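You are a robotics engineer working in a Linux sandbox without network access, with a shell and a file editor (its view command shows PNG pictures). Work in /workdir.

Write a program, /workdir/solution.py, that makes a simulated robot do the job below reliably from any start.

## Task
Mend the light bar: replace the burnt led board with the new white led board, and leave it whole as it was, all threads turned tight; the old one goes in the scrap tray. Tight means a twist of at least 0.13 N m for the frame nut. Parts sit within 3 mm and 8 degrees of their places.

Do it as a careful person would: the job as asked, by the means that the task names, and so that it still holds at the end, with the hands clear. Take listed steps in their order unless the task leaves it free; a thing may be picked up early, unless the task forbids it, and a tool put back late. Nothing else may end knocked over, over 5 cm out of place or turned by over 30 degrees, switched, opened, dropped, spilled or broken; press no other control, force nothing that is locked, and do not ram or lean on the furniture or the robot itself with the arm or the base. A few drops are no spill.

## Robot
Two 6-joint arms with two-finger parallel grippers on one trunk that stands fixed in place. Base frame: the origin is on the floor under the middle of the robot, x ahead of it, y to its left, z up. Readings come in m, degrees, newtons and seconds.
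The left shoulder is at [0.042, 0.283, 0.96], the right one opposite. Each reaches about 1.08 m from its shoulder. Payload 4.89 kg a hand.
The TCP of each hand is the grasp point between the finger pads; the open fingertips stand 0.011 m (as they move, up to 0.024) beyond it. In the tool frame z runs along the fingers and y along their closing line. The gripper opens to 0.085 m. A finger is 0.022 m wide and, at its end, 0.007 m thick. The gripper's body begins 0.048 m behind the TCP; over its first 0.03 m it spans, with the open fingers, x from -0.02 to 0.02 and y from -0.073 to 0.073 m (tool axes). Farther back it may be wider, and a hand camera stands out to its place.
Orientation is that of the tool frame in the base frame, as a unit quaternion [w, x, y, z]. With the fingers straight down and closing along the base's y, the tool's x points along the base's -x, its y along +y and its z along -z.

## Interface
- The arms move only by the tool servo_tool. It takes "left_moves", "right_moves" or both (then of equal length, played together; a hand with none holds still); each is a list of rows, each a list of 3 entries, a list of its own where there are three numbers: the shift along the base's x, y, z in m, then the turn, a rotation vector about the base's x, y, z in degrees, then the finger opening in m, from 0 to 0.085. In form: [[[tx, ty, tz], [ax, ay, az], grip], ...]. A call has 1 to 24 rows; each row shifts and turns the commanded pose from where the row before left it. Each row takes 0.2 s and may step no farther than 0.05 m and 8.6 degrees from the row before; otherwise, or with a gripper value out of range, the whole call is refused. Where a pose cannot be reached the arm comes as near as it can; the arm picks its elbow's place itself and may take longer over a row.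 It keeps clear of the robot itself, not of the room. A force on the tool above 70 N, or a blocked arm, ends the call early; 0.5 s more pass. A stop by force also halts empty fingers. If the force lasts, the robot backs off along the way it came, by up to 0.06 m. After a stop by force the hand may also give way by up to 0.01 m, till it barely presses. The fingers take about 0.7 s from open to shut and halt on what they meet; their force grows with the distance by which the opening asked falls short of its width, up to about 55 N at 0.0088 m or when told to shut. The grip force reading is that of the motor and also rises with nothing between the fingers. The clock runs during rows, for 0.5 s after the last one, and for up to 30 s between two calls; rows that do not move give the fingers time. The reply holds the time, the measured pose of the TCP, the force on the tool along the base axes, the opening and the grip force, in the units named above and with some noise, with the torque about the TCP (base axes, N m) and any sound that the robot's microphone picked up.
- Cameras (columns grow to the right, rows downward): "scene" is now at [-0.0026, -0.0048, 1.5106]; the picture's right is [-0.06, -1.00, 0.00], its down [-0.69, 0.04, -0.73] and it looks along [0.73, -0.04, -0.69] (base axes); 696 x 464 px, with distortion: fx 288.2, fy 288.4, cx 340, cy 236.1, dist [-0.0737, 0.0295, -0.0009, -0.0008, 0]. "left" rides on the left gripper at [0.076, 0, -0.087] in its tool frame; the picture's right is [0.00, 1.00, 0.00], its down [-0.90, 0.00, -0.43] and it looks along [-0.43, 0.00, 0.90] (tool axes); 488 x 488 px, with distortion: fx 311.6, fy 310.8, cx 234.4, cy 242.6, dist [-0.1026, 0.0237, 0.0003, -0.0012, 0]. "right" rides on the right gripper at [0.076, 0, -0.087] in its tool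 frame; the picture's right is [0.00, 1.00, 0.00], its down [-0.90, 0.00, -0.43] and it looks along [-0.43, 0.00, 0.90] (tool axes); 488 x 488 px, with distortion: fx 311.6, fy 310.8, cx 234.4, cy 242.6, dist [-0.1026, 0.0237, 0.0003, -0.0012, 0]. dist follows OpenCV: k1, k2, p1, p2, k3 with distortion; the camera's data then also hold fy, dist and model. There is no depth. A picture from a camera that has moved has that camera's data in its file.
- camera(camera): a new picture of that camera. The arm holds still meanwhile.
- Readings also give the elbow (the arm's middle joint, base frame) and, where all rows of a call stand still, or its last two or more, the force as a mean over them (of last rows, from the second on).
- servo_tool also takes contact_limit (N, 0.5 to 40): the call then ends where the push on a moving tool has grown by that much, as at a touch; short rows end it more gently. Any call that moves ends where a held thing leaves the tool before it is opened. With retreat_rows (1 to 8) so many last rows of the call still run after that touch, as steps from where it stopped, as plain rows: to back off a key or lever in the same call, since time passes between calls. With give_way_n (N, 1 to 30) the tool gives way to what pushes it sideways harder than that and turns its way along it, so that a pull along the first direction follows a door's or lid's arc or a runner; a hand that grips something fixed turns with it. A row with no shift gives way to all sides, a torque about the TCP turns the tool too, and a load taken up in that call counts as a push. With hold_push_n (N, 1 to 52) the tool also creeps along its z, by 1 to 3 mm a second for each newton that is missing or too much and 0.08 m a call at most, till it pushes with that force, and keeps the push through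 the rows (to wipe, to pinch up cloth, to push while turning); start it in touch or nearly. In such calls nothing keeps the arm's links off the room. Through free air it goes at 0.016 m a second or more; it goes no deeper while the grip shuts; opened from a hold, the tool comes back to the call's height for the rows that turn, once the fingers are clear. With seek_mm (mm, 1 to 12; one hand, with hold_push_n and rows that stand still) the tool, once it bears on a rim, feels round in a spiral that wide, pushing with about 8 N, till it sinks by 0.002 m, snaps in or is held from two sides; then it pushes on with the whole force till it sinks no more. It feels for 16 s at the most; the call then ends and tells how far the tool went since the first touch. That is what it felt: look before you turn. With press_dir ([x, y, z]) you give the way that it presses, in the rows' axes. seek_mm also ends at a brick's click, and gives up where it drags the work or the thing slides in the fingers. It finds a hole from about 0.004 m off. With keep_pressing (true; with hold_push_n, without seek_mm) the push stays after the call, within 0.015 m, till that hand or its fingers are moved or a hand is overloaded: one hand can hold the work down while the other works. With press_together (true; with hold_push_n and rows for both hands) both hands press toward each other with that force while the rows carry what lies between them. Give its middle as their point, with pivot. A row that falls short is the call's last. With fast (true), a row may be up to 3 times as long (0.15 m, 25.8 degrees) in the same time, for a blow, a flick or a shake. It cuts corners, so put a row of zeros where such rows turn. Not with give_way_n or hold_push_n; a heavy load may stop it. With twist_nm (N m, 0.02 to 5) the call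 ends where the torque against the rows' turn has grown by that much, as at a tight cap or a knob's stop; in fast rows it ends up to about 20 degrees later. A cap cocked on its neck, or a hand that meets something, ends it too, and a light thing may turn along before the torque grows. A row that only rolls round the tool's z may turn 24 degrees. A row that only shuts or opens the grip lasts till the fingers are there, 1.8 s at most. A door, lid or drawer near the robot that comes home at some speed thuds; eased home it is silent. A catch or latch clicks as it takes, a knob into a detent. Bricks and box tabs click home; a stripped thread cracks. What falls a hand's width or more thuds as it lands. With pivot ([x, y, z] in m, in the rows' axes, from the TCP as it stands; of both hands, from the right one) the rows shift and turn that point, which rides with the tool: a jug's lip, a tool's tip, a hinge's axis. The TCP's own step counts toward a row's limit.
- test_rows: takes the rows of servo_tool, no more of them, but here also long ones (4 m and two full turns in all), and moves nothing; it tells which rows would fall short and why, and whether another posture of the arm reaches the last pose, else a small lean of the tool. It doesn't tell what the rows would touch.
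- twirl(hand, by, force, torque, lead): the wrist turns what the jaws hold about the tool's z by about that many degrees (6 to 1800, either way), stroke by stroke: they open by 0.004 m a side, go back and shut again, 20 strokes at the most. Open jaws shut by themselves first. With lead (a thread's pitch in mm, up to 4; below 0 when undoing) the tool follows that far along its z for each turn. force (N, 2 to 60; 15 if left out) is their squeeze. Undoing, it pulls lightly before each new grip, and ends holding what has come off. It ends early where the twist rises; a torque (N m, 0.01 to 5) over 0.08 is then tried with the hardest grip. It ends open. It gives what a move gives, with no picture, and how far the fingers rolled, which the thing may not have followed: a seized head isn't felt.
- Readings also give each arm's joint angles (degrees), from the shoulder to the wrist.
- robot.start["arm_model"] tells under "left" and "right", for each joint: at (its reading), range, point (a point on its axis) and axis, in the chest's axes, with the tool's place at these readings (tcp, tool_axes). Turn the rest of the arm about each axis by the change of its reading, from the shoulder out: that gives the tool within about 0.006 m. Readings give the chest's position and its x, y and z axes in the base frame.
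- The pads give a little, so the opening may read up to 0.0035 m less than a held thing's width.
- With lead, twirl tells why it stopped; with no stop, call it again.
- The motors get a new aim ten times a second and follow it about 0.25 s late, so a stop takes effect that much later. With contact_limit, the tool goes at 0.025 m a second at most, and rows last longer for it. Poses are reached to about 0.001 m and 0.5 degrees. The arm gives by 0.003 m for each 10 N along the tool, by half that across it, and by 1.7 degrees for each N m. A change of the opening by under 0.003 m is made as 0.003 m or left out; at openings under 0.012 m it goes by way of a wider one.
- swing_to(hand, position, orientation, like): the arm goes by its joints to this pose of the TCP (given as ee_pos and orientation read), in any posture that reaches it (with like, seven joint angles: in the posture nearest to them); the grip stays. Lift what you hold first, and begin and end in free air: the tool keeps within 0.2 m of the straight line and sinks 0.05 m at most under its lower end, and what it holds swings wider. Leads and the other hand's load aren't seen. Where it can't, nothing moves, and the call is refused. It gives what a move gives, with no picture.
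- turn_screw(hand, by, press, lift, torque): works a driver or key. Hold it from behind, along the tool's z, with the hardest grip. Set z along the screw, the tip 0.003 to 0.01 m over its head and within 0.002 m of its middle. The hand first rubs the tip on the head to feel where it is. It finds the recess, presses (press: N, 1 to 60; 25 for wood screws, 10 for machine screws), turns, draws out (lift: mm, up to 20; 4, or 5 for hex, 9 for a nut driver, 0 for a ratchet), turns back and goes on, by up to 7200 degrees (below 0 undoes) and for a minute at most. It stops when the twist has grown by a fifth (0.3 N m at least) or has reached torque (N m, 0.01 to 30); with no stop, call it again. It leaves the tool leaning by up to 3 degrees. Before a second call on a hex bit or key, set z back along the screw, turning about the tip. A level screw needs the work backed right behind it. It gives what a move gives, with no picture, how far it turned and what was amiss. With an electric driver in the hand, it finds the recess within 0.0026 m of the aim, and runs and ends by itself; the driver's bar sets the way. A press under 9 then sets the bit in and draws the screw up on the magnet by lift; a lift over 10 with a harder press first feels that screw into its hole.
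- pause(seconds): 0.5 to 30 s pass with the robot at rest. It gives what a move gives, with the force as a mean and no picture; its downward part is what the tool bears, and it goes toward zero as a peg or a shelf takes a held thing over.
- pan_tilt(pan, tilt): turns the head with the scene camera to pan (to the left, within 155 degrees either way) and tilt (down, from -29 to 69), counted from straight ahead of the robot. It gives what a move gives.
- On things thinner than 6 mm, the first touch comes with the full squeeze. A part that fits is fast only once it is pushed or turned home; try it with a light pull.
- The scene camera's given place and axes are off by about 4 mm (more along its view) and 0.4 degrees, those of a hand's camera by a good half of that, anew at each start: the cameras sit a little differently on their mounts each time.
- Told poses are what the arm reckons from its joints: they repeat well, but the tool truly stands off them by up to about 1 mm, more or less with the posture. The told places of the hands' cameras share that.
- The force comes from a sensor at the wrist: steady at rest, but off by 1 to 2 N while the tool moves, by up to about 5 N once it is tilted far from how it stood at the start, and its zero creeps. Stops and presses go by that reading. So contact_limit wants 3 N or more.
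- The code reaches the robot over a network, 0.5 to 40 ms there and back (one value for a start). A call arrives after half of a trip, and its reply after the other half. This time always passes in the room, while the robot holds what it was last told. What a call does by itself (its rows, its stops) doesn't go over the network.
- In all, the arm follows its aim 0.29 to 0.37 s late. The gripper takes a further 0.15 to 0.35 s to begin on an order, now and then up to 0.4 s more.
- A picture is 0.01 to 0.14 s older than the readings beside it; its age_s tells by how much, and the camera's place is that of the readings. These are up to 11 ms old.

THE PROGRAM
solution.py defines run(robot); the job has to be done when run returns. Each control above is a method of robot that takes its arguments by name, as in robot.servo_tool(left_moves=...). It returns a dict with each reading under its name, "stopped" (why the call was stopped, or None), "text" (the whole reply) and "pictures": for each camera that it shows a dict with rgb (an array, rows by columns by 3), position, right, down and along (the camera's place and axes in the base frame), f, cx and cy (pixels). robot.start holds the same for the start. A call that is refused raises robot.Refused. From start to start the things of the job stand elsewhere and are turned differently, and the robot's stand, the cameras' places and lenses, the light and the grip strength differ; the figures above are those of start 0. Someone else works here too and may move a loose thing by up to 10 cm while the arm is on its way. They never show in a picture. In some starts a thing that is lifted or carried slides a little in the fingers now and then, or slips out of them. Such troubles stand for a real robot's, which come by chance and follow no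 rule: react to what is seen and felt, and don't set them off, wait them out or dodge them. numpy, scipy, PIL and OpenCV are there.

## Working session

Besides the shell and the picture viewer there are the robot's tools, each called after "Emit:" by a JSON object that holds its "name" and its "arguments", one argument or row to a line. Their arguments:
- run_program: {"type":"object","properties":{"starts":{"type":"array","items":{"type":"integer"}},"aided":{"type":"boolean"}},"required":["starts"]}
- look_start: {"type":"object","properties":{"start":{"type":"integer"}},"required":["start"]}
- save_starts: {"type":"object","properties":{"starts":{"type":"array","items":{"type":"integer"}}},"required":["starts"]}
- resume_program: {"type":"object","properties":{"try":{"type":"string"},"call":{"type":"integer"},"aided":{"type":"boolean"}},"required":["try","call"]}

Start 0 reads:
time_s: 0.0
left_ee_pos: [0.5141, 0.2236, 1.0891]
left_orientation: [0.0, 0.001, 1.0, 0.0]
left_wrist_force: [0.1, 0.0, -0.2]
left_wrist_torque: [0.0, 0.01, -0.01]
left_opening: 0.0853
left_finger_force: 0.1
left_joint angles: [7.7, -1.7, 0.0, 99.5, 97.9, 90.0, 7.6]
left_elbow: [0.047, 0.4149, 1.385]
right_ee_pos: [0.6226, -0.2669, 1.0807]
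right_orientation: [0.0, 0.0, 1.0, 0.0]
right_wrist_force: [0.0, -0.1, 0.0]
right_wrist_torque: [0.02, 0.01, 0.0]
right_opening: 0.0853
right_finger_force: 0.1
right_joint angles: [1.9, 10.7, 0.0, 87.3, 98.0, 90.0, 1.9]
right_elbow: [0.1389, -0.41, 1.3782]
chest position: [-0.0, 0.0001, 0.96]
chest axes: [[1.0, -0.0002, 0.0], [0.0002, 1.0, 0.0], [0.0, 0.0, 1.0]]
head pan, tilt: [-3.3, 43.4]
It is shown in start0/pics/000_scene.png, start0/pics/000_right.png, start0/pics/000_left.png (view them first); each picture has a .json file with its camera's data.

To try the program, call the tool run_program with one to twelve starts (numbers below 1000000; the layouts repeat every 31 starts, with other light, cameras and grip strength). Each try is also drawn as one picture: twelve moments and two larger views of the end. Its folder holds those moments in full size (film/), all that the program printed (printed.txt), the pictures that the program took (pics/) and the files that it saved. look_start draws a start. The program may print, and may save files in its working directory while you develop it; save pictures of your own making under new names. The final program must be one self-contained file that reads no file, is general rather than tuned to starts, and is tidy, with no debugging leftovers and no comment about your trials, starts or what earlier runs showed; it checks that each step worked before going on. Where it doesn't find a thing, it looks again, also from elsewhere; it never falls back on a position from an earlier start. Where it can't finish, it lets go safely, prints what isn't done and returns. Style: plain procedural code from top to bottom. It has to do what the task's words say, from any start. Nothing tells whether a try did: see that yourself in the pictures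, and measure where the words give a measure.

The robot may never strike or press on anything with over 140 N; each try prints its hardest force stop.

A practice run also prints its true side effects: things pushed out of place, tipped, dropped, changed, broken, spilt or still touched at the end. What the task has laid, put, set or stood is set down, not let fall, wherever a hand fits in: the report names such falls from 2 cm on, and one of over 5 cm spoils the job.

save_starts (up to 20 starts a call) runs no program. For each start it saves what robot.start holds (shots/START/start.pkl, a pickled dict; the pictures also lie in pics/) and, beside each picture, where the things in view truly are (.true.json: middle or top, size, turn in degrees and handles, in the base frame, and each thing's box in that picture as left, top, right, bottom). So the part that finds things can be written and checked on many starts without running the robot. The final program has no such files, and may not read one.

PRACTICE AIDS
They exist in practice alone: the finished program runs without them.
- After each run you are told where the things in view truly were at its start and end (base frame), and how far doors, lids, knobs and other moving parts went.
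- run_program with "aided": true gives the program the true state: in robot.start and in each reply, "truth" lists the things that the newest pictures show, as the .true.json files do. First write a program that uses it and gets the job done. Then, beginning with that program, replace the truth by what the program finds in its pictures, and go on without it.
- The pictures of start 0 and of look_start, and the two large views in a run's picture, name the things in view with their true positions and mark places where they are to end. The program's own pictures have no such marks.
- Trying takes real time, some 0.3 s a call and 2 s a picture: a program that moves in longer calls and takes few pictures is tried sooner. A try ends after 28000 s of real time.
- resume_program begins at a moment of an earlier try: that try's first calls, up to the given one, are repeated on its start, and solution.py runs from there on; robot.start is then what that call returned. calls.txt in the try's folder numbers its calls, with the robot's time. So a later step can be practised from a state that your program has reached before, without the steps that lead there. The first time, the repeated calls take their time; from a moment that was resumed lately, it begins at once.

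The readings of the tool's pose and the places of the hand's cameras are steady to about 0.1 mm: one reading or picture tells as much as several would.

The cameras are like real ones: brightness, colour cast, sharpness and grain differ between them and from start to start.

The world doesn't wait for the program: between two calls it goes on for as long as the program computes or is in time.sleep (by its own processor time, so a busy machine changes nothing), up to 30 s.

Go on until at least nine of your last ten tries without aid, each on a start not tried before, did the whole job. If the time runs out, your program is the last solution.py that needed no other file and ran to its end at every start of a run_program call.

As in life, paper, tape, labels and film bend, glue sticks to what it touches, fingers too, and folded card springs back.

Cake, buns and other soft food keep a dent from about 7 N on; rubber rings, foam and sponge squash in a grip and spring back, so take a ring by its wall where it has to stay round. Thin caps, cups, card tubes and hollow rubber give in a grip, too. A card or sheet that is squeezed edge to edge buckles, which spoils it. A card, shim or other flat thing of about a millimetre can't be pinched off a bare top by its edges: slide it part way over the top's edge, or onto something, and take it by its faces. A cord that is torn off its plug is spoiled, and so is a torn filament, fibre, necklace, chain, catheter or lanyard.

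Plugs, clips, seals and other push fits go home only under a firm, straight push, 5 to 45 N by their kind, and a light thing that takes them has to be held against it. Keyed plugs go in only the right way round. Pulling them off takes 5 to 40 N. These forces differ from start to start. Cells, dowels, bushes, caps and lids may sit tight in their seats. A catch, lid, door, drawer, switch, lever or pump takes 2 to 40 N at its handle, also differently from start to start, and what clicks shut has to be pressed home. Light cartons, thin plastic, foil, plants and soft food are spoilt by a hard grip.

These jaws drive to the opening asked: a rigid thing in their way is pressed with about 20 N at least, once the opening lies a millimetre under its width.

```bash
cd /workdir; ls -laR . | head -50; cat start0/pics/*.json; nproc; python3 --version
```

```text
.:
total 16
drwxr-xr-x  4 agent agent 4096 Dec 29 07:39 .
drwxr-xr-x 22 root  root  4096 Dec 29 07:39 ..
drwxr-xr-x  2 agent agent 4096 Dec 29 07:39 pics
drwxr-xr-x  3 agent agent 4096 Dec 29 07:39 start0

./pics:
total 8
drwxr-xr-x 2 agent agent 4096 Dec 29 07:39 .
drwxr-xr-x 4 agent agent 4096 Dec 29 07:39 ..

./start0:
total 12
drwxr-xr-x 3 agent agent 4096 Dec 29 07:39 .
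drwxr-xr-x 4 agent agent 4096 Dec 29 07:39 ..
drwxr-xr-x 2 agent agent 4096 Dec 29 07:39 pics

./start0/pics:
total 1068
drwxr-xr-x 2 agent agent   4096 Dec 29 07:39 .
drwxr-xr-x 3 agent agent   4096 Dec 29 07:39 ..
-rw-r--r-- 1 agent agent    276 Jan  1  1970 000_left.json
-rw-r--r-- 1 agent agent 354991 Jan  1  1970 000_left.png
-rw-r--r-- 1 agent agent    272 Jan  1  1970 000_right.json
-rw-r--r-- 1 agent agent 265715 Jan  1  1970 000_right.png
-rw-r--r-- 1 agent agent    280 Jan  1  1970 000_scene.json
-rw-r--r-- 1 agent agent 448421 Jan  1  1970 000_scene.png
{"position": [0.4381, 0.2236, 1.1759], "right": [0.0012, 1.0, -0.0008], "down": [0.9028, -0.0008, 0.4301], "along": [0.4301, -0.0012, -0.9028], "f": 311.6, "cx": 234.4, "cy": 242.6, "fy": 310.8, "dist": [-0.1026, 0.0237, 0.0003, -0.0012, 0], "model": "radial", "age_s": 0.041}{"position": [0.5461, -0.2674, 1.1681], "right": [0.0004, 1.0, -0.0008], "down": [0.9029, -0.0001, 0.43], "along": [0.43, -0.001, -0.9029], "f": 311.6, "cx": 234.4, "cy": 242.6, "fy": 310.8, "dist": [-0.1026, 0.0237, 0.0003, -0.0012, 0], "model": "radial", "age_s": 0.024}{"position": [-0.0026, -0.0048, 1.5106], "right": [-0.0579, -0.9983, 0.0], "down": [-0.6853, 0.0397, -0.7271], "along": [0.7259, -0.0421, -0.6865], "f": 288.2, "cx": 340.0, "cy": 236.1, "fy": 288.4, "dist": [-0.0737, 0.0295, -0.0009, -0.0008, 0], "model": "radial", "age_s": 0.02}2
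Python 3.13.15
```

View /workdir/start0/pics/000_scene.png

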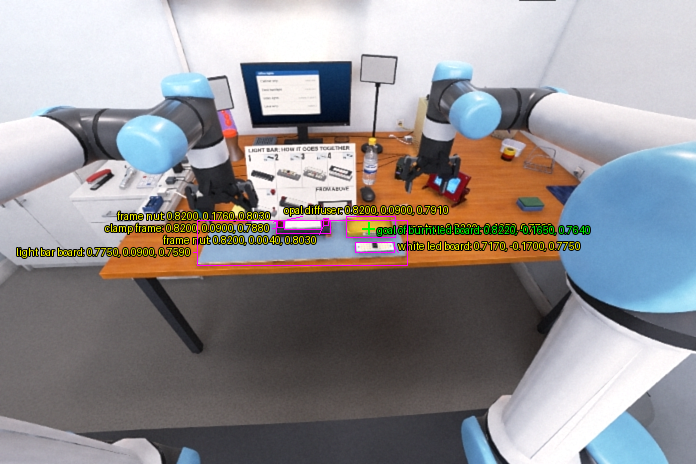

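View /workdir/start0/pics/000_right.png

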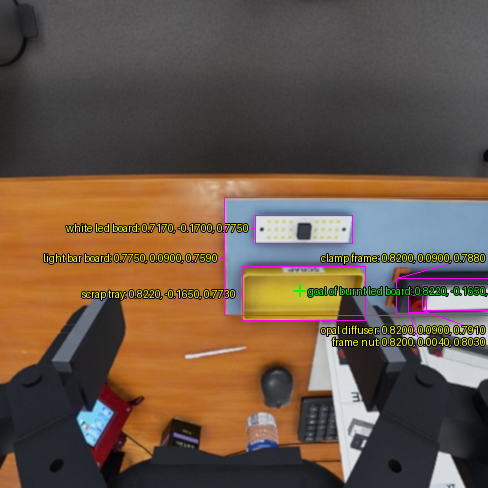

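View /workdir/start0/pics/000_left.png

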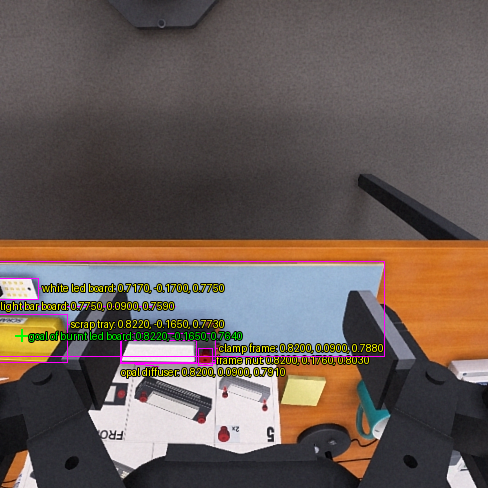

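Emit:
{"name": "save_starts", "arguments": {
  "starts": [0,1,2,3,4,5,6,7,8,9,10,11,12,13,14,15,16,17,18,19]
}}

```text
shots/0: start.pkl, pics/000_scene.true.json, pics/000_right.true.json, pics/000_left.true.json
shots/1: start.pkl, pics/000_scene.true.json, pics/000_right.true.json, pics/000_left.true.json
shots/2: start.pkl, pics/000_scene.true.json, pics/000_right.true.json, pics/000_left.true.json
shots/3: start.pkl, pics/000_scene.true.json, pics/000_right.true.json, pics/000_left.true.json
shots/4: start.pkl, pics/000_scene.true.json, pics/000_right.true.json, pics/000_left.true.json
shots/5: start.pkl, pics/000_scene.true.json, pics/000_right.true.json, pics/000_left.true.json
shots/6: start.pkl, pics/000_scene.true.json, pics/000_right.true.json, pics/000_left.true.json
shots/7: start.pkl, pics/000_scene.true.json, pics/000_right.true.json, pics/000_left.true.json
shots/8: start.pkl, pics/000_scene.true.json, pics/000_right.true.json, pics/000_left.true.json
shots/9: start.pkl, pics/000_scene.true.json, pics/000_right.true.json, pics/000_left.true.json
shots/10: start.pkl, pics/000_scene.true.json, pics/000_right.true.json, pics/000_left.true.json
shots/11: start.pkl, pics/000_scene.true.json, pics/000_right.true.json, pics/000_left.true.json
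shots/12: start.pkl, pics/000_scene.true.json, pics/000_right.true.json, pics/000_left.true.json
shots/13: start.pkl, pics/000_scene.true.json, pics/000_right.true.json, pics/000_left.true.json
shots/14: start.pkl, pics/000_scene.true.json, pics/000_right.true.json, pics/000_left.true.json
shots/15: start.pkl, pics/000_scene.true.json, pics/000_right.true.json, pics/000_left.true.json
shots/16: start.pkl, pics/000_scene.true.json, pics/000_right.true.json, pics/000_left.true.json
shots/17: start.pkl, pics/000_scene.true.json, pics/000_right.true.json, pics/000_left.true.json
shots/18: start.pkl, pics/000_scene.true.json, pics/000_right.true.json, pics/000_left.true.json
shots/19: start.pkl, pics/000_scene.true.json, pics/000_right.true.json, pics/000_left.true.json
```

Emit:
{"name": "look_start", "arguments": {
  "start": 1
}}

```text
time_s: 0.0
left_ee_pos: [0.527, 0.1902, 1.0514]
left_orientation: [0.0, 0.0, 1.0, 0.0]
left_wrist_force: [0.0, 0.0, -0.1]
left_wrist_torque: [0.0, 0.01, 0.0]
left_opening: 0.0852
left_finger_force: 0.0
left_joint angles: [11.3, 2.9, 0.0, 100.5, 103.4, 90.0, 11.2]
left_elbow: [0.08, 0.409, 1.384]
right_ee_pos: [0.5488, -0.2529, 1.0936]
right_orientation: [-0.001, 0.0, 1.0, 0.0]
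right_wrist_force: [-0.1, 0.0, -0.1]
right_wrist_torque: [0.01, -0.02, 0.0]
right_opening: 0.0852
right_finger_force: 0.0
right_joint angles: [3.9, 1.4, 0.0, 95.8, 97.1, 90.0, 3.9]
right_elbow: [0.0702, -0.412, 1.3851]
chest position: [0.0002, 0.0001, 0.9599]
chest axes: [[1.0, -0.0002, 0.0], [0.0002, 1.0, 0.0], [0.0, 0.0, 1.0]]
head pan, tilt: [-7.8, 44.7]
pictures: runs/002_start1/pics/000_scene.png, runs/002_start1/pics/000_right.png, runs/002_start1/pics/000_left.png
```

```bash
cd /workdir; cat shots/0/pics/*.true.json; python3 -c "
import pickle
d=pickle.load(open('shots/0/start.pkl','rb'))
for k,v in d.items():
    if k=='pictures':
        for c,p in v.items(): print(c,{a:(b.shape if a=='rgb' else b) for a,b in p.items()})
    else: print(k,':',v)
"
```

```text
{"time_s": 0.0, "things": [{"name": "white led board", "centre": [0.717, -0.17, 0.775], "size": [0.134, 0.04, 0.013], "yaw": -90.0, "tilt": 0, "foot_top_z": [0.768, 0.781], "box": [-33, 278, 38, 299]}, {"name": "opal diffuser", "centre": [0.82, 0.09, 0.791], "size": [0.192, 0.05, 0.022], "yaw": -90.0, "tilt": 0, "foot_top_z": [0.78, 0.802], "box": [121, 340, 196, 362]}, {"name": "clamp frame", "centre": [0.82, 0.09, 0.788], "size": [0.2, 0.056, 0.01], "yaw": -90.0, "tilt": 0, "foot_top_z": [0.783, 0.793], "box": [120, 333, 215, 363]}, {"name": "frame nut", "centre": [0.82, 0.176, 0.803], "size": [0.021, 0.02, 0.021], "yaw": -90.0, "tilt": 0, "foot_top_z": [0.793, 0.814], "box": [198, 348, 212, 365]}, {"name": "frame nut", "centre": [0.82, 0.004, 0.803], "size": [0.021, 0.02, 0.021], "yaw": -90.0, "tilt": 0, "foot_top_z": [0.793, 0.814]}, {"name": "lightbar scrap", "top": [0.822, -0.165, 0.764], "size": [0.174, 0.079], "yaw": -90.0}, {"name": "scrap tray", "centre": [0.822, -0.165, 0.773], "size": [0.18,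 0.085, 0.026], "yaw": -90.0, "tilt": 0, "foot_top_z": [0.76, 0.786], "box": [-32, 314, 67, 362]}, {"name": "light bar board", "centre": [0.775, 0.09, 0.759], "size": [0.74, 0.2, 0.018], "yaw": -90.0, "tilt": 0, "foot_top_z": [0.75, 0.768], "box": [-33, 261, 384, 356]}]}{"time_s": 0.0, "things": [{"name": "white led board", "centre": [0.717, -0.17, 0.775], "size": [0.134, 0.04, 0.013], "yaw": -90.0, "tilt": 0, "foot_top_z": [0.768, 0.781], "box": [255, 215, 352, 243]}, {"name": "opal diffuser", "centre": [0.82, 0.09, 0.791], "size": [0.192, 0.05, 0.022], "yaw": -90.0, "tilt": 0, "foot_top_z": [0.78, 0.802], "box": [422, 285, 500, 310]}, {"name": "clamp frame", "centre": [0.82, 0.09, 0.788], "size": [0.2, 0.056, 0.01], "yaw": -90.0, "tilt": 0, "foot_top_z": [0.783, 0.793], "box": [396, 278, 500, 313]}, {"name": "frame nut", "centre": [0.82, 0.176, 0.803], "size": [0.021, 0.02, 0.021], "yaw": -90.0, "tilt": 0, "foot_top_z": [0.793, 0.814]}, {"name": "frame nut", "centre": [0.82, 0.004, 0.803], "size": [0.021, 0.02, 0.021], "yaw": -90.0, "tilt": 0, "foot_top_z": [0.793, 0.814], "box": [408, 295, 426, 312]}, {"name": "lightbar scrap", "top": [0.822, -0.165, 0.764], "size": [0.174, 0.079], "yaw": -90.0}, {"name": "scrap tray", "centre": [0.822, -0.165, 0.773], "size": [0.18, 0.085, 0.026], "yaw": -90.0, "tilt": 0, "foot_top_z": [0.76, 0.786], "box": [242, 266, 365, 320]}, {"name": "light bar board", "centre": [0.775, 0.09, 0.759], "size": [0.74, 0.2, 0.018], "yaw": -90.0, "tilt": 0, "foot_top_z": [0.75, 0.768], "box": [224, 197, 500, 315]}]}{"time_s": 0.0, "things": [{"name": "white led board", "centre": [0.717, -0.17, 0.775], "size": [0.134, 0.04, 0.013], "yaw": -90.0, "tilt": 0, "foot_top_z": [0.768, 0.781], "box": [355, 242, 394, 252]}, {"name": "opal diffuser", "centre":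 [0.82, 0.09, 0.791], "size": [0.192, 0.05, 0.022], "yaw": -90.0, "tilt": 0, "foot_top_z": [0.78, 0.802], "box": [284, 220, 321, 229]}, {"name": "clamp frame", "centre": [0.82, 0.09, 0.788], "size": [0.2, 0.056, 0.01], "yaw": -90.0, "tilt": 0, "foot_top_z": [0.783, 0.793], "box": [276, 220, 330, 233]}, {"name": "frame nut", "centre": [0.82, 0.176, 0.803], "size": [0.021, 0.02, 0.021], "yaw": -90.0, "tilt": 0, "foot_top_z": [0.793, 0.814], "box": [277, 220, 283, 227]}, {"name": "frame nut", "centre": [0.82, 0.004, 0.803], "size": [0.021, 0.02, 0.021], "yaw": -90.0, "tilt": 0, "foot_top_z": [0.793, 0.814], "box": [323, 218, 328, 225]}, {"name": "lightbar scrap", "top": [0.822, -0.165, 0.764], "size": [0.174, 0.079], "yaw": -90.0}, {"name": "scrap tray", "centre": [0.822, -0.165, 0.773], "size": [0.18, 0.085, 0.026], "yaw": -90.0, "tilt": 0, "foot_top_z": [0.76, 0.786], "box": [346, 216, 395, 237]}, {"name": "light bar board", "centre": [0.775, 0.09, 0.759], "size": [0.74, 0.2, 0.018], "yaw": -90.0, "tilt": 0, "foot_top_z": [0.75, 0.768], "box": [197, 220, 407, 265]}]}stopped : None
text : time_s: 0.0
left_ee_pos: [0.5141, 0.2236, 1.0891]
left_orientation: [0.0, 0.001, 1.0, 0.0]
left_wrist_force: [0.1, 0.0, -0.2]
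left_wrist_torque: [0.0, 0.01, -0.01]
left_opening: 0.0853
left_finger_force: 0.1
left_joint angles: [7.7, -1.7, 0.0, 99.5, 97.9, 90.0, 7.6]
left_elbow: [0.047, 0.4149, 1.385]
right_ee_pos: [0.6226, -0.2669, 1.0807]
right_orientation: [0.0, 0.0, 1.0, 0.0]
right_wrist_force: [0.0, -0.1, 0.0]
right_wrist_torque: [0.02, 0.01, 0.0]
right_opening: 0.0853
right_finger_force: 0.1
right_joint angles: [1.9, 10.7, 0.0, 87.3, 98.0, 90.0, 1.9]
right_elbow: [0.1389, -0.41, 1.3782]
chest position: [-0.0, 0.0001, 0.96]
chest axes: [[1.0, -0.0002, 0.0], [0.0002, 1.0, 0.0], [0.0, 0.0, 1.0]]
head pan, tilt: [-3.3, 43.4]
time_s : 0.0
left_ee_pos : [0.5141, 0.2236, 1.0891]
left_orientation : [0.0, 0.001, 1.0, 0.0]
left_wrist_force : [0.1, 0.0, -0.2]
left_wrist_torque : [0.0, 0.01, -0.01]
left_opening : 0.0853
left_finger_force : 0.1
left_joint angles : [7.7, -1.7, 0.0, 99.5, 97.9, 90.0, 7.6]
left_elbow : [0.047, 0.4149, 1.385]
right_ee_pos : [0.6226, -0.2669, 1.0807]
right_orientation : [0.0, 0.0, 1.0, 0.0]
right_wrist_force : [0.0, -0.1, 0.0]
right_wrist_torque : [0.02, 0.01, 0.0]
right_opening : 0.0853
right_finger_force : 0.1
right_joint angles : [1.9, 10.7, 0.0, 87.3, 98.0, 90.0, 1.9]
right_elbow : [0.1389, -0.41, 1.3782]
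chest position : [-0.0, 0.0001, 0.96]
chest axes : [[1.0, -0.0002, 0.0], [0.0002, 1.0, 0.0], [0.0, 0.0, 1.0]]
head pan, tilt : [-3.3, 43.4]
scene {'position': array([-0.0026, -0.0048,  1.5106]), 'right': array([-0.0579, -0.9983,  0.    ]), 'down': array([-0.6853,  0.0397, -0.7271]), 'along': array([ 0.7259, -0.0421, -0.6865]), 'f': 288.2, 'cx': 340.0, 'cy': 236.1, 'fy': 288.4, 'dist': array([-0.0737,  0.0295, -0.0009, -0.0008,  0.    ]), 'model': 'radial', 'age_s': 0.02, 'rgb': (464, 696, 3)}
right {'position': array([ 0.5461, -0.2674,  1.1681]), 'right': array([ 4.e-04,  1.e+00, -8.e-04]), 'down': array([ 9.029e-01, -1.000e-04,  4.300e-01]), 'along': array([ 0.43  , -0.001 , -0.9029]), 'f': 311.6, 'cx': 234.4, 'cy': 242.6, 'fy': 310.8, 'dist': array([-0.1026,  0.0237,  0.0003, -0.0012,  0.    ]), 'model': 'radial', 'age_s': 0.024, 'rgb': (488, 488, 3)}
left {'position': array([0.4381, 0.2236, 1.1759]), 'right': array([ 1.2e-03,  1.0e+00, -8.0e-04]), 'down': array([ 9.028e-01, -8.000e-04,  4.301e-01]), 'along': array([ 0.4301, -0.0012, -0.9028]), 'f': 311.6, 'cx': 234.4, 'cy': 242.6, 'fy': 310.8, 'dist': array([-0.1026,  0.0237,  0.0003, -0.0012,  0.    ]), 'model': 'radial', 'age_s': 0.041, 'rgb': (488, 488, 3)}
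arm_model : {'left': {'at': [7.69, -1.67, 0.01, 99.53, 97.89, 90.01, 7.62], 'range': [[-170.0, 170.0], [-95.0, 112.0], [0.0, 0.0], [2.0, 164.0], [-66.0, 273.0], [-170.0, 170.0], [-175.0, 175.0]], 'point': [[0.06, 0.42, 0.0], [0.0415, 0.2832, 0.0], [0.0415, 0.2832, 0.0], [0.0468, 0.4147, 0.4248], [0.4316, 0.3628, 0.3712], [0.4146, 0.2369, 0.3712], [0.5138, 0.2236, 0.2712]], 'axis': [[0.0, 0.0, -1.0], [0.1337, 0.991, 0.0], [0.0, 0.0, 0.0], [0.1337, 0.991, 0.0], [-0.1337, -0.991, 0.0], [0.991, -0.1337, 0.0005], [-0.0005, -0.0001, 1.0]], 'slides': [False, False, False, False, False, False, False], 'tcp': [0.5139, 0.2236, 0.1292], 'tool_axes': [[-1.0, 0.0012, -0.0005], [0.0012, 1.0, 0.0001], [0.0005, 0.0001, -1.0]]}, 'right': {'at': [1.91, 10.74, 0.0, 87.3, 98.04, 89.99, 1.94], 'range': [[-170.0, 170.0], [-95.0, 112.0], [0.0, 0.0], [2.0, 164.0], [-66.0, 273.0], [-170.0, 170.0], [-175.0, 175.0]], 'point': [[0.06, -0.42, 0.0], [0.0554, -0.2821, 0.0], [0.0554, -0.2821, 0.0], [0.1389, -0.4104, 0.4176], [0.5268, -0.3974, 0.3627], [0.5226, -0.2705, 0.3627], [0.6226, -0.2671, 0.2627]], 'axis': [[0.0, 0.0, 1.0], [-0.0334, 0.9994, 0.0], [0.0, 0.0, 0.0], [-0.0334, 0.9994, 0.0], [0.0334, -0.9994, 0.0], [-0.9994, -0.0334, -0.0001], [0.0001, 0.0001, -1.0]], 'slides': [False, False, False, False, False, False, False], 'tcp': [0.6226, -0.2671, 0.1207], 'tool_axes': [[-1.0, 0.0004, -0.0001], [0.0004, 1.0, 0.0001], [0.0001, 0.0001, -1.0]]}}
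```

Emit:
{"name": "save_starts", "arguments": {
  "starts": [20,21,22,23,24,25,26,27,28,29,30]
}}

```text
shots/20: start.pkl, pics/000_scene.true.json, pics/000_right.true.json, pics/000_left.true.json
shots/21: start.pkl, pics/000_scene.true.json, pics/000_right.true.json, pics/000_left.true.json
shots/22: start.pkl, pics/000_scene.true.json, pics/000_right.true.json, pics/000_left.true.json
shots/23: start.pkl, pics/000_scene.true.json, pics/000_right.true.json, pics/000_left.true.json
shots/24: start.pkl, pics/000_scene.true.json, pics/000_right.true.json, pics/000_left.true.json
shots/25: start.pkl, pics/000_scene.true.json, pics/000_right.true.json, pics/000_left.true.json
shots/26: start.pkl, pics/000_scene.true.json, pics/000_right.true.json, pics/000_left.true.json
shots/27: start.pkl, pics/000_scene.true.json, pics/000_right.true.json, pics/000_left.true.json
shots/28: start.pkl, pics/000_scene.true.json, pics/000_right.true.json, pics/000_left.true.json
shots/29: start.pkl, pics/000_scene.true.json, pics/000_right.true.json, pics/000_left.true.json
shots/30: start.pkl, pics/000_scene.true.json, pics/000_right.true.json, pics/000_left.true.json
```

View /workdir/runs/002_start1/pics/000_scene.png

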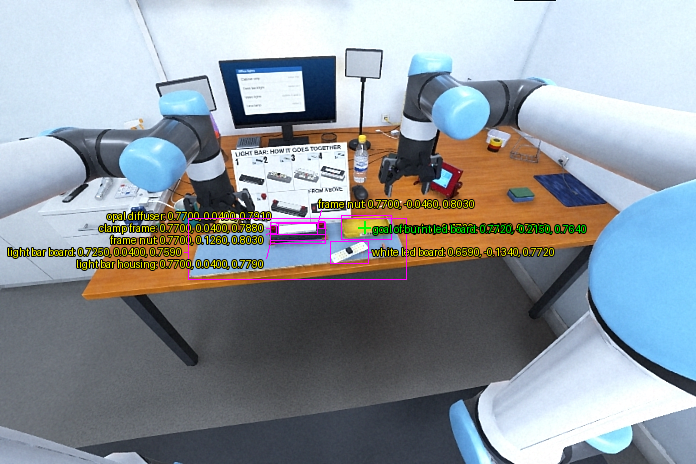

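```bash
cd /workdir; cat > tab.py <<'E'
import json,pickle
for s in range(31):
    T={}
    for c in ['scene','left','right']:
        for t in json.load(open(f'shots/{s}/pics/000_{c}.true.json'))['things']:
            k=t['name']+str(t.get('centre',t.get('top')))
            T[k]=t
    d=pickle.load(open(f'shots/{s}/start.pkl','rb'))
    print('---',s,d['left_ee_pos'],d['right_ee_pos'],d['head pan, tilt'],d['chest position'])
    for t in T.values():
        if t['name'] in('lightbar scrap','opal diffuser'): continue
        print('   ',t['name'],t.get('centre',t.get('top')),t['size'],t['yaw'],t.get('foot_top_z'))
E
python3 tab.py
```

```text
--- 0 [0.5141, 0.2236, 1.0891] [0.6226, -0.2669, 1.0807] [-3.3, 43.4] [-0.0, 0.0001, 0.96]
    white led board [0.717, -0.17, 0.775] [0.134, 0.04, 0.013] -90.0 [0.768, 0.781]
    clamp frame [0.82, 0.09, 0.788] [0.2, 0.056, 0.01] -90.0 [0.783, 0.793]
    frame nut [0.82, 0.176, 0.803] [0.021, 0.02, 0.021] -90.0 [0.793, 0.814]
    frame nut [0.82, 0.004, 0.803] [0.021, 0.02, 0.021] -90.0 [0.793, 0.814]
    scrap tray [0.822, -0.165, 0.773] [0.18, 0.085, 0.026] -90.0 [0.76, 0.786]
    light bar board [0.775, 0.09, 0.759] [0.74, 0.2, 0.018] -90.0 [0.75, 0.768]
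--- 1 [0.527, 0.1902, 1.0514] [0.5488, -0.2529, 1.0936] [-7.8, 44.7] [0.0002, 0.0001, 0.9599]
    white led board [0.659, -0.134, 0.772] [0.134, 0.04, 0.013] -71.0 [0.76, 0.783]
    clamp frame [0.77, 0.04, 0.788] [0.2, 0.056, 0.01] -90.0 [0.783, 0.793]
    frame nut [0.77, 0.126, 0.803] [0.021, 0.02, 0.021] -90.0 [0.793, 0.814]
    frame nut [0.77, -0.046, 0.803] [0.021, 0.02, 0.021] -90.0 [0.793, 0.814]
    light bar board [0.725, 0.04, 0.759] [0.74, 0.2, 0.018] -90.0 [0.75, 0.768]
    scrap tray [0.772, -0.215, 0.773] [0.18, 0.085, 0.026] -90.0 [0.76, 0.786]
    light bar housing [0.77, 0.04, 0.779] [0.2, 0.056, 0.038] -90.0 [0.76, 0.798]
--- 2 [0.5347, 0.1673, 1.0369] [0.5217, -0.2046, 1.081] [-2.1, 42.9] [-0.0001, 0.0, 0.9599]
    white led board [0.717, -0.22, 0.775] [0.134, 0.04, 0.013] -90.0 [0.768, 0.781]
    clamp frame [0.82, 0.04, 0.788] [0.2, 0.056, 0.01] -90.0 [0.783, 0.793]
    frame nut [0.82, 0.126, 0.803] [0.021, 0.02, 0.021] -90.0 [0.793, 0.814]
    frame nut [0.82, -0.046, 0.803] [0.021, 0.02, 0.021] -90.0 [0.793, 0.814]
    light bar board [0.775, 0.04, 0.759] [0.74, 0.2, 0.018] -90.0 [0.75, 0.768]
    light bar housing [0.82, 0.04, 0.779] [0.2, 0.056, 0.038] -90.0 [0.76, 0.798]
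    scrap tray [0.822, -0.215, 0.773] [0.18, 0.085, 0.026] -90.0 [0.76, 0.786]
--- 3 [0.5284, 0.3493, 1.0451] [0.5487, -0.1133, 1.0652] [-1.5, 41.7] [-0.0001, 0.0, 0.9601]
    white led board [0.782, 0.039, 0.767] [0.134, 0.04, 0.013] 90.0 [0.76, 0.773]
    clamp frame [0.92, 0.19, 0.788] [0.2, 0.056, 0.01] -90.0 [0.783, 0.793]
    frame nut [0.92, 0.276, 0.803] [0.021, 0.02, 0.021] -90.0 [0.793, 0.814]
    frame nut [0.92, 0.104, 0.803] [0.021, 0.02, 0.021] -90.0 [0.793, 0.814]
--- 4 [0.5627, 0.2866, 1.0221] [0.5321, -0.1746, 1.0416] [-4.5, 42.4] [0.0002, 0.0001, 0.96]
    white led board [0.77, -0.065, 0.771] [0.134, 0.04, 0.013] 64.0 [0.76, 0.782]
    clamp frame [0.87, 0.09, 0.788] [0.2, 0.056, 0.01] -90.0 [0.783, 0.793]
    frame nut [0.87, 0.176, 0.803] [0.021, 0.02, 0.021] -90.0 [0.793, 0.814]
    frame nut [0.87, 0.004, 0.803] [0.021, 0.02, 0.021] -90.0 [0.793, 0.814]
    light bar board [0.825, 0.09, 0.759] [0.74, 0.2, 0.018] -90.0 [0.75, 0.768]
    scrap tray [0.872, -0.165, 0.773] [0.18, 0.085, 0.026] -90.0 [0.76, 0.786]
    light bar housing [0.87, 0.09, 0.779] [0.2, 0.056, 0.038] -90.0 [0.76, 0.798]
--- 5 [0.5432, 0.2833, 1.033] [0.5519, -0.0962, 1.1013] [6.9, 44.1] [-0.0001, 0.0, 0.9599]
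    white led board [0.715, -0.14, 0.771] [0.134, 0.04, 0.013] 87.0 [0.757, 0.786]
    clamp frame [0.82, 0.19, 0.788] [0.2, 0.056, 0.01] -90.0 [0.783, 0.793]
    frame nut [0.82, 0.276, 0.803] [0.021, 0.02, 0.021] -90.0 [0.793, 0.814]
    frame nut [0.82, 0.104, 0.803] [0.021, 0.02, 0.021] -90.0 [0.793, 0.814]
    light bar board [0.775, 0.19, 0.759] [0.74, 0.2, 0.018] -90.0 [0.75, 0.768]
    light bar housing [0.82, 0.19, 0.779] [0.2, 0.056, 0.038] -90.0 [0.76, 0.798]
    scrap tray [0.822, -0.065, 0.773] [0.18, 0.085, 0.026] -90.0 [0.76, 0.786]
--- 6 [0.6647, 0.3293, 1.0515] [0.532, -0.1763, 1.0185] [-7.9, 42.4] [0.0001, 0.0001, 0.9601]
    white led board [0.849, -0.055, 0.767] [0.134, 0.04, 0.013] -4.0 [0.76, 0.773]
    clamp frame [0.87, 0.09, 0.788] [0.2, 0.056, 0.01] -90.0 [0.783, 0.793]
    frame nut [0.87, 0.176, 0.803] [0.021, 0.02, 0.021] -90.0 [0.793, 0.814]
    frame nut [0.87, 0.004, 0.803] [0.021, 0.02, 0.021] -90.0 [0.793, 0.814]
    scrap tray [0.854, -0.203, 0.773] [0.18, 0.085, 0.026] 85.0 [0.76, 0.786]
    light bar board [0.825, 0.09, 0.759] [0.74, 0.2, 0.018] -90.0 [0.75, 0.768]
    light bar housing [0.87, 0.09, 0.779] [0.2, 0.056, 0.038] -90.0 [0.76, 0.798]
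--- 7 [0.6149, 0.2839, 1.0006] [0.5278, -0.1865, 1.0842] [0.9, 41.3] [-0.0002, -0.0, 0.9599]
    white led board [0.768, -0.097, 0.775] [0.134, 0.04, 0.013] 91.0 [0.768, 0.781]
    clamp frame [0.87, 0.14, 0.788] [0.2, 0.056, 0.01] -90.0 [0.783, 0.793]
    frame nut [0.87, 0.226, 0.803] [0.021, 0.02, 0.021] -90.0 [0.793, 0.814]
    frame nut [0.87, 0.054, 0.803] [0.021, 0.02, 0.021] -90.0 [0.793, 0.814]
    light bar board [0.825, 0.14, 0.759] [0.74, 0.2, 0.018] -90.0 [0.75, 0.768]
    light bar housing [0.87, 0.14, 0.779] [0.2, 0.056, 0.038] -90.0 [0.76, 0.798]
--- 8 [0.5183, 0.2148, 1.0758] [0.611, -0.2819, 1.071] [-8.8, 40.7] [0.0001, -0.0002, 0.96]
    white led board [0.794, -0.21, 0.772] [0.134, 0.04, 0.013] 90.0 [0.76, 0.783]
    clamp frame [0.87, -0.01, 0.788] [0.2, 0.056, 0.01] -90.0 [0.783, 0.793]
    frame nut [0.87, 0.076, 0.803] [0.021, 0.02, 0.021] -90.0 [0.793, 0.814]
    frame nut [0.87, -0.096, 0.803] [0.021, 0.02, 0.021] -90.0 [0.793, 0.814]
    scrap tray [0.872, -0.265, 0.773] [0.18, 0.085, 0.026] -90.0 [0.76, 0.786]
--- 9 [0.676, 0.2606, 1.037] [0.6775, -0.3179, 1.0723] [-5.5, 42.6] [-0.0001, 0.0, 0.9601]
    white led board [0.729, -0.212, 0.775] [0.134, 0.04, 0.013] 87.0 [0.768, 0.781]
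    clamp frame [0.82, 0.09, 0.788] [0.2, 0.056, 0.01] -90.0 [0.783, 0.793]
    frame nut [0.82, 0.176, 0.803] [0.021, 0.02, 0.021] -90.0 [0.793, 0.814]
    frame nut [0.82, 0.004, 0.803] [0.021, 0.02, 0.021] -90.0 [0.793, 0.814]
    light bar board [0.775, 0.09, 0.759] [0.74, 0.2, 0.018] -90.0 [0.75, 0.768]
    light bar housing [0.82, 0.09, 0.779] [0.2, 0.056, 0.038] -90.0 [0.76, 0.798]
    scrap tray [0.822, -0.165, 0.773] [0.18, 0.085, 0.026] -90.0 [0.76, 0.786]
    light bar leaflet [0.976, 0.09, 0.883] [0.42, 0.193, 0.265] -90.0 [0.75, 1.015]
    sticky notes [0.97, 0.36, 0.755] [0.076, 0.076, 0.01] -97.0 [0.75, 0.76]
    stylus [0.966, -0.3, 0.753] [0.112, 0.007, 0.006] -78.0 [0.749, 0.756]
--- 10 [0.5676, 0.246, 1.0046] [0.555, -0.2589, 1.0192] [-5.7, 44.2] [0.0, 0.0001, 0.9599]
    white led board [0.701, -0.133, 0.771] [0.134, 0.04, 0.013] 119.0 [0.76, 0.783]
    clamp frame [0.82, 0.04, 0.788] [0.2, 0.056, 0.01] -90.0 [0.783, 0.793]
    frame nut [0.82, 0.126, 0.803] [0.021, 0.02, 0.021] -90.0 [0.793, 0.814]
    frame nut [0.82, -0.046, 0.803] [0.021, 0.02, 0.021] -90.0 [0.793, 0.814]
    scrap tray [0.822, -0.215, 0.773] [0.18, 0.085, 0.026] -90.0 [0.76, 0.786]
    light bar board [0.775, 0.04, 0.759] [0.74, 0.2, 0.018] -90.0 [0.75, 0.768]
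    light bar housing [0.82, 0.04, 0.779] [0.2, 0.056, 0.038] -90.0 [0.76, 0.798]
--- 11 [0.5321, 0.176, 1.0291] [0.6853, -0.3488, 1.0317] [-8.4, 41.6] [0.0001, 0.0002, 0.9599]
    white led board [0.747, -0.268, 0.768] [0.134, 0.04, 0.013] 69.0 [0.753, 0.783]
    clamp frame [0.87, 0.09, 0.788] [0.2, 0.056, 0.01] -90.0 [0.783, 0.793]
    frame nut [0.87, 0.176, 0.803] [0.021, 0.02, 0.021] -90.0 [0.793, 0.814]
    frame nut [0.87, 0.004, 0.803] [0.021, 0.02, 0.021] -90.0 [0.793, 0.814]
    scrap tray [0.872, -0.165, 0.773] [0.18, 0.085, 0.026] -90.0 [0.76, 0.786]
    light bar board [0.825, 0.09, 0.759] [0.74, 0.2, 0.018] -90.0 [0.75, 0.768]
    stylus [1.016, -0.3, 0.753] [0.112, 0.007, 0.006] -78.0 [0.749, 0.756]
    light bar housing [0.87, 0.09, 0.779] [0.2, 0.056, 0.038] -90.0 [0.76, 0.798]
--- 12 [0.5836, 0.3262, 1.0625] [0.5082, -0.2352, 1.068] [7.5, 39.0] [0.0, 0.0, 0.9601]
    white led board [0.904, -0.063, 0.803] [0.134, 0.04, 0.013] -111.0 [0.754, 0.852]
    clamp frame [0.87, 0.09, 0.788] [0.2, 0.056, 0.01] -90.0 [0.783, 0.793]
    frame nut [0.87, 0.176, 0.803] [0.021, 0.02, 0.021] -90.0 [0.793, 0.814]
    frame nut [0.87, 0.004, 0.803] [0.021, 0.02, 0.021] -90.0 [0.793, 0.814]
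--- 13 [0.5031, 0.3298, 1.0486] [0.6442, -0.2242, 1.0116] [-0.8, 40.1] [0.0, 0.0002, 0.9601]
    white led board [0.826, -0.188, 0.772] [0.134, 0.04, 0.013] 88.0 [0.757, 0.786]
    clamp frame [0.92, 0.14, 0.788] [0.2, 0.056, 0.01] -90.0 [0.783, 0.793]
    frame nut [0.92, 0.226, 0.803] [0.021, 0.02, 0.021] -90.0 [0.793, 0.814]
    frame nut [0.92, 0.054, 0.803] [0.021, 0.02, 0.021] -90.0 [0.793, 0.814]
    scrap tray [0.818, 0.015, 0.773] [0.18, 0.085, 0.026] 84.0 [0.76, 0.786]
--- 14 [0.5897, 0.2831, 1.0032] [0.5314, -0.179, 1.0939] [0.0, 38.6] [-0.0001, -0.0001, 0.9599]
    white led board [0.682, -0.119, 0.769] [0.134, 0.04, 0.013] 82.0 [0.754, 0.784]
    clamp frame [0.82, 0.09, 0.788] [0.2, 0.056, 0.01] -90.0 [0.783, 0.793]
    frame nut [0.82, 0.176, 0.803] [0.021, 0.02, 0.021] -90.0 [0.793, 0.814]
    frame nut [0.82, 0.004, 0.803] [0.021, 0.02, 0.021] -90.0 [0.793, 0.814]
    light bar board [0.775, 0.09, 0.759] [0.74, 0.2, 0.018] -90.0 [0.75, 0.768]
    light bar housing [0.82, 0.09, 0.779] [0.2, 0.056, 0.038] -90.0 [0.76, 0.798]
    scrap tray [0.822, -0.165, 0.773] [0.18, 0.085, 0.026] -90.0 [0.76, 0.786]
--- 15 [0.601, 0.2679, 1.0635] [0.6711, -0.2711, 1.0012] [-24.0, 48.0] [0.0002, 0.0002, 0.9599]
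    white led board [0.767, -0.297, 0.771] [0.134, 0.04, 0.013] -118.0 [0.756, 0.785]
    clamp frame [0.87, 0.04, 0.788] [0.2, 0.056, 0.01] -90.0 [0.783, 0.793]
    frame nut [0.87, 0.126, 0.803] [0.021, 0.02, 0.021] -90.0 [0.793, 0.814]
    frame nut [0.87, -0.046, 0.803] [0.021, 0.02, 0.021] -90.0 [0.793, 0.814]
    scrap tray [0.872, -0.215, 0.773] [0.18, 0.085, 0.026] -90.0 [0.76, 0.786]
    light bar board [0.825, 0.04, 0.759] [0.74, 0.2, 0.018] -90.0 [0.75, 0.768]
    stylus [1.016, -0.35, 0.753] [0.112, 0.007, 0.006] -78.0 [0.749, 0.756]
    light bar housing [0.87, 0.04, 0.779] [0.2, 0.056, 0.038] -90.0 [0.76, 0.798]
--- 16 [0.5066, 0.2405, 1.0892] [0.6309, -0.1742, 1.0636] [1.7, 44.3] [-0.0003, -0.0001, 0.9599]
    white led board [0.714, -0.114, 0.773] [0.134, 0.04, 0.013] 105.0 [0.76, 0.787]
    clamp frame [0.82, 0.09, 0.788] [0.2, 0.056, 0.01] -90.0 [0.783, 0.793]
    frame nut [0.82, 0.176, 0.803] [0.021, 0.02, 0.021] -90.0 [0.793, 0.814]
    frame nut [0.82, 0.004, 0.803] [0.021, 0.02, 0.021] -90.0 [0.793, 0.814]
    scrap tray [0.822, -0.165, 0.773] [0.18, 0.085, 0.026] -90.0 [0.76, 0.786]
    light bar board [0.775, 0.09, 0.759] [0.74, 0.2, 0.018] -90.0 [0.75, 0.768]
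    light bar housing [0.82, 0.09, 0.779] [0.2, 0.056, 0.038] -90.0 [0.76, 0.798]
--- 17 [0.6331, 0.4318, 1.095] [0.5961, -0.1868, 1.0785] [10.6, 36.9] [-0.0, -0.0001, 0.9601]
    white led board [0.726, -0.017, 0.774] [0.134, 0.04, 0.013] 104.0 [0.76, 0.787]
    clamp frame [0.82, 0.19, 0.788] [0.2, 0.056, 0.01] -90.0 [0.783, 0.793]
    frame nut [0.82, 0.276, 0.803] [0.021, 0.02, 0.021] -90.0 [0.793, 0.814]
    frame nut [0.82, 0.104, 0.803] [0.021, 0.02, 0.021] -90.0 [0.793, 0.814]
    scrap tray [0.822, -0.065, 0.773] [0.18, 0.085, 0.026] -90.0 [0.76, 0.786]
    light bar board [0.775, 0.19, 0.759] [0.74, 0.2, 0.018] -90.0 [0.75, 0.768]
    light bar housing [0.82, 0.19, 0.779] [0.2, 0.056, 0.038] -90.0 [0.76, 0.798]
--- 18 [0.6162, 0.327, 1.0583] [0.6375, -0.2053, 1.0424] [12.6, 35.5] [-0.0001, 0.0, 0.9599]
    white led board [0.687, -0.011, 0.767] [0.134, 0.04, 0.013] 83.0 [0.76, 0.773]
    clamp frame [0.82, 0.14, 0.788] [0.2, 0.056, 0.01] -90.0 [0.783, 0.793]
    frame nut [0.82, 0.226, 0.803] [0.021, 0.02, 0.021] -90.0 [0.793, 0.814]
    frame nut [0.82, 0.054, 0.803] [0.021, 0.02, 0.021] -90.0 [0.793, 0.814]
    scrap tray [0.822, -0.115, 0.773] [0.18, 0.085, 0.026] -90.0 [0.76, 0.786]
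    light bar board [0.775, 0.14, 0.759] [0.74, 0.2, 0.018] -90.0 [0.75, 0.768]
    light bar housing [0.82, 0.14, 0.779] [0.2, 0.056, 0.038] -90.0 [0.76, 0.798]
    stylus [0.966, -0.25, 0.753] [0.112, 0.007, 0.006] -78.0 [0.749, 0.756]
--- 19 [0.5652, 0.2749, 1.0006] [0.521, -0.2061, 1.0801] [-10.8, 42.4] [-0.0001, 0.0, 0.9601]
    white led board [0.723, -0.31, 0.769] [0.134, 0.04, 0.013] -104.0 [0.754, 0.784]
    clamp frame [0.82, 0.04, 0.788] [0.2, 0.056, 0.01] -90.0 [0.783, 0.793]
    frame nut [0.82, 0.126, 0.803] [0.021, 0.02, 0.021] -90.0 [0.793, 0.814]
    frame nut [0.82, -0.046, 0.803] [0.021, 0.02, 0.021] -90.0 [0.793, 0.814]
    light bar board [0.775, 0.04, 0.759] [0.74, 0.2, 0.018] -90.0 [0.75, 0.768]
    light bar housing [0.82, 0.04, 0.779] [0.2, 0.056, 0.038] -90.0 [0.76, 0.798]
    scrap tray [0.822, -0.215, 0.773] [0.18, 0.085, 0.026] -90.0 [0.76, 0.786]
--- 20 [0.6789, 0.2057, 1.0113] [0.6395, -0.2678, 1.09] [-6.5, 43.0] [0.0, 0.0001, 0.96]
    white led board [0.679, -0.186, 0.767] [0.134, 0.04, 0.013] 94.0 [0.76, 0.773]
    clamp frame [0.82, 0.04, 0.788] [0.2, 0.056, 0.01] -90.0 [0.783, 0.793]
    frame nut [0.82, 0.126, 0.803] [0.021, 0.02, 0.021] -90.0 [0.793, 0.814]
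    frame nut [0.82, -0.046, 0.803] [0.021, 0.02, 0.021] -90.0 [0.793, 0.814]
    light bar board [0.775, 0.04, 0.759] [0.74, 0.2, 0.018] -90.0 [0.75, 0.768]
    light bar housing [0.82, 0.04, 0.779] [0.2, 0.056, 0.038] -90.0 [0.76, 0.798]
    scrap tray [0.802, -0.233, 0.773] [0.18, 0.085, 0.026] -91.0 [0.76, 0.786]
    light bar leaflet [0.976, 0.04, 0.883] [0.42, 0.193, 0.265] -90.0 [0.75, 1.015]
    sticky notes [0.97, 0.31, 0.755] [0.076, 0.076, 0.01] -97.0 [0.75, 0.76]
    mug [0.98, 0.45, 0.797] [0.116, 0.078, 0.095] -30.0 [0.75, 0.845]
--- 21 [0.5312, 0.1808, 1.0686] [0.6361, -0.3486, 1.0318] [-8.0, 43.3] [0.0001, 0.0001, 0.9599]
    white led board [0.692, -0.232, 0.772] [0.134, 0.04, 0.013] -107.0 [0.754, 0.79]
    clamp frame [0.82, 0.04, 0.788] [0.2, 0.056, 0.01] -90.0 [0.783, 0.793]
    frame nut [0.82, 0.126, 0.803] [0.021, 0.02, 0.021] -90.0 [0.793, 0.814]
    frame nut [0.82, -0.046, 0.803] [0.021, 0.02, 0.021] -90.0 [0.793, 0.814]
    scrap tray [0.822, -0.215, 0.773] [0.18, 0.085, 0.026] -90.0 [0.76, 0.786]
    light bar board [0.775, 0.04, 0.759] [0.74, 0.2, 0.018] -90.0 [0.75, 0.768]
    stylus [0.966, -0.35, 0.753] [0.112, 0.007, 0.006] -78.0 [0.749, 0.756]
    light bar housing [0.82, 0.04, 0.779] [0.2, 0.056, 0.038] -90.0 [0.76, 0.798]
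--- 22 [0.5279, 0.3746, 1.0322] [0.5355, -0.1653, 1.0968] [-0.1, 46.3] [-0.0002, 0.0, 0.96]
    white led board [0.634, -0.11, 0.769] [0.134, 0.04, 0.013] 89.0 [0.757, 0.782]
    clamp frame [0.77, 0.19, 0.788] [0.2, 0.056, 0.01] -90.0 [0.783, 0.793]
    frame nut [0.77, 0.276, 0.803] [0.021, 0.02, 0.021] -90.0 [0.793, 0.814]
    frame nut [0.77, 0.104, 0.803] [0.021, 0.02, 0.021] -90.0 [0.793, 0.814]
    light bar board [0.725, 0.19, 0.759] [0.74, 0.2, 0.018] -90.0 [0.75, 0.768]
    light bar housing [0.77, 0.19, 0.779] [0.2, 0.056, 0.038] -90.0 [0.76, 0.798]
    scrap tray [0.772, -0.065, 0.773] [0.18, 0.085, 0.026] -90.0 [0.76, 0.786]
--- 23 [0.6947, 0.3289, 1.026] [0.5242, -0.2003, 1.1063] [-2.6, 41.5] [0.0001, -0.0001, 0.96]
    white led board [0.777, -0.116, 0.773] [0.134, 0.04, 0.013] 104.0 [0.76, 0.787]
    clamp frame [0.87, 0.09, 0.788] [0.2, 0.056, 0.01] -90.0 [0.783, 0.793]
    frame nut [0.87, 0.176, 0.803] [0.021, 0.02, 0.021] -90.0 [0.793, 0.814]
    frame nut [0.87, 0.004, 0.803] [0.021, 0.02, 0.021] -90.0 [0.793, 0.814]
    light bar board [0.825, 0.09, 0.759] [0.74, 0.2, 0.018] -90.0 [0.75, 0.768]
    light bar housing [0.87, 0.09, 0.779] [0.2, 0.056, 0.038] -90.0 [0.76, 0.798]
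    sticky notes [1.02, 0.36, 0.755] [0.076, 0.076, 0.01] -97.0 [0.75, 0.76]
    mug [1.03, 0.5, 0.797] [0.116, 0.078, 0.095] -30.0 [0.75, 0.845]
    light bar leaflet [1.026, 0.09, 0.883] [0.42, 0.193, 0.265] -90.0 [0.75, 1.015]
--- 24 [0.6693, 0.4317, 1.0293] [0.5541, -0.2226, 1.0823] [-0.5, 45.3] [-0.0001, -0.0001, 0.9599]
    white led board [0.638, -0.215, 0.768] [0.134, 0.04, 0.013] -89.0 [0.754, 0.783]
    clamp frame [0.77, 0.14, 0.788] [0.2, 0.056, 0.01] -90.0 [0.783, 0.793]
    frame nut [0.77, 0.226, 0.803] [0.021, 0.02, 0.021] -90.0 [0.793, 0.814]
    frame nut [0.77, 0.054, 0.803] [0.021, 0.02, 0.021] -90.0 [0.793, 0.814]
    mug [0.93, 0.55, 0.797] [0.116, 0.078, 0.095] -30.0 [0.75, 0.845]
    sticky notes [0.92, 0.41, 0.755] [0.076, 0.076, 0.01] -97.0 [0.75, 0.76]
    rechargeable battery [0.875, 0.635, 0.775] [0.014, 0.014, 0.05] -90.0 [0.75, 0.8]
    scrap tray [0.761, -0.095, 0.773] [0.18, 0.085, 0.026] 93.0 [0.76, 0.786]
    light bar housing [0.77, 0.14, 0.779] [0.2, 0.056, 0.038] -90.0 [0.76, 0.798]
    light bar board [0.725, 0.14, 0.759] [0.74, 0.2, 0.018] -90.0 [0.75, 0.768]
    rechargeable battery [0.875, 0.67, 0.775] [0.014, 0.014, 0.05] -90.0 [0.75, 0.8]Traceback (most recent call last):
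  File "/workdir/tab.py", line 12, in <module>
    print('   ',t['name'],t.get('centre',t.get('top')),t['size'],t['yaw'],t.get('foot_top_z'))
                                                       ~^^^^^^^^
KeyError: 'size'
```

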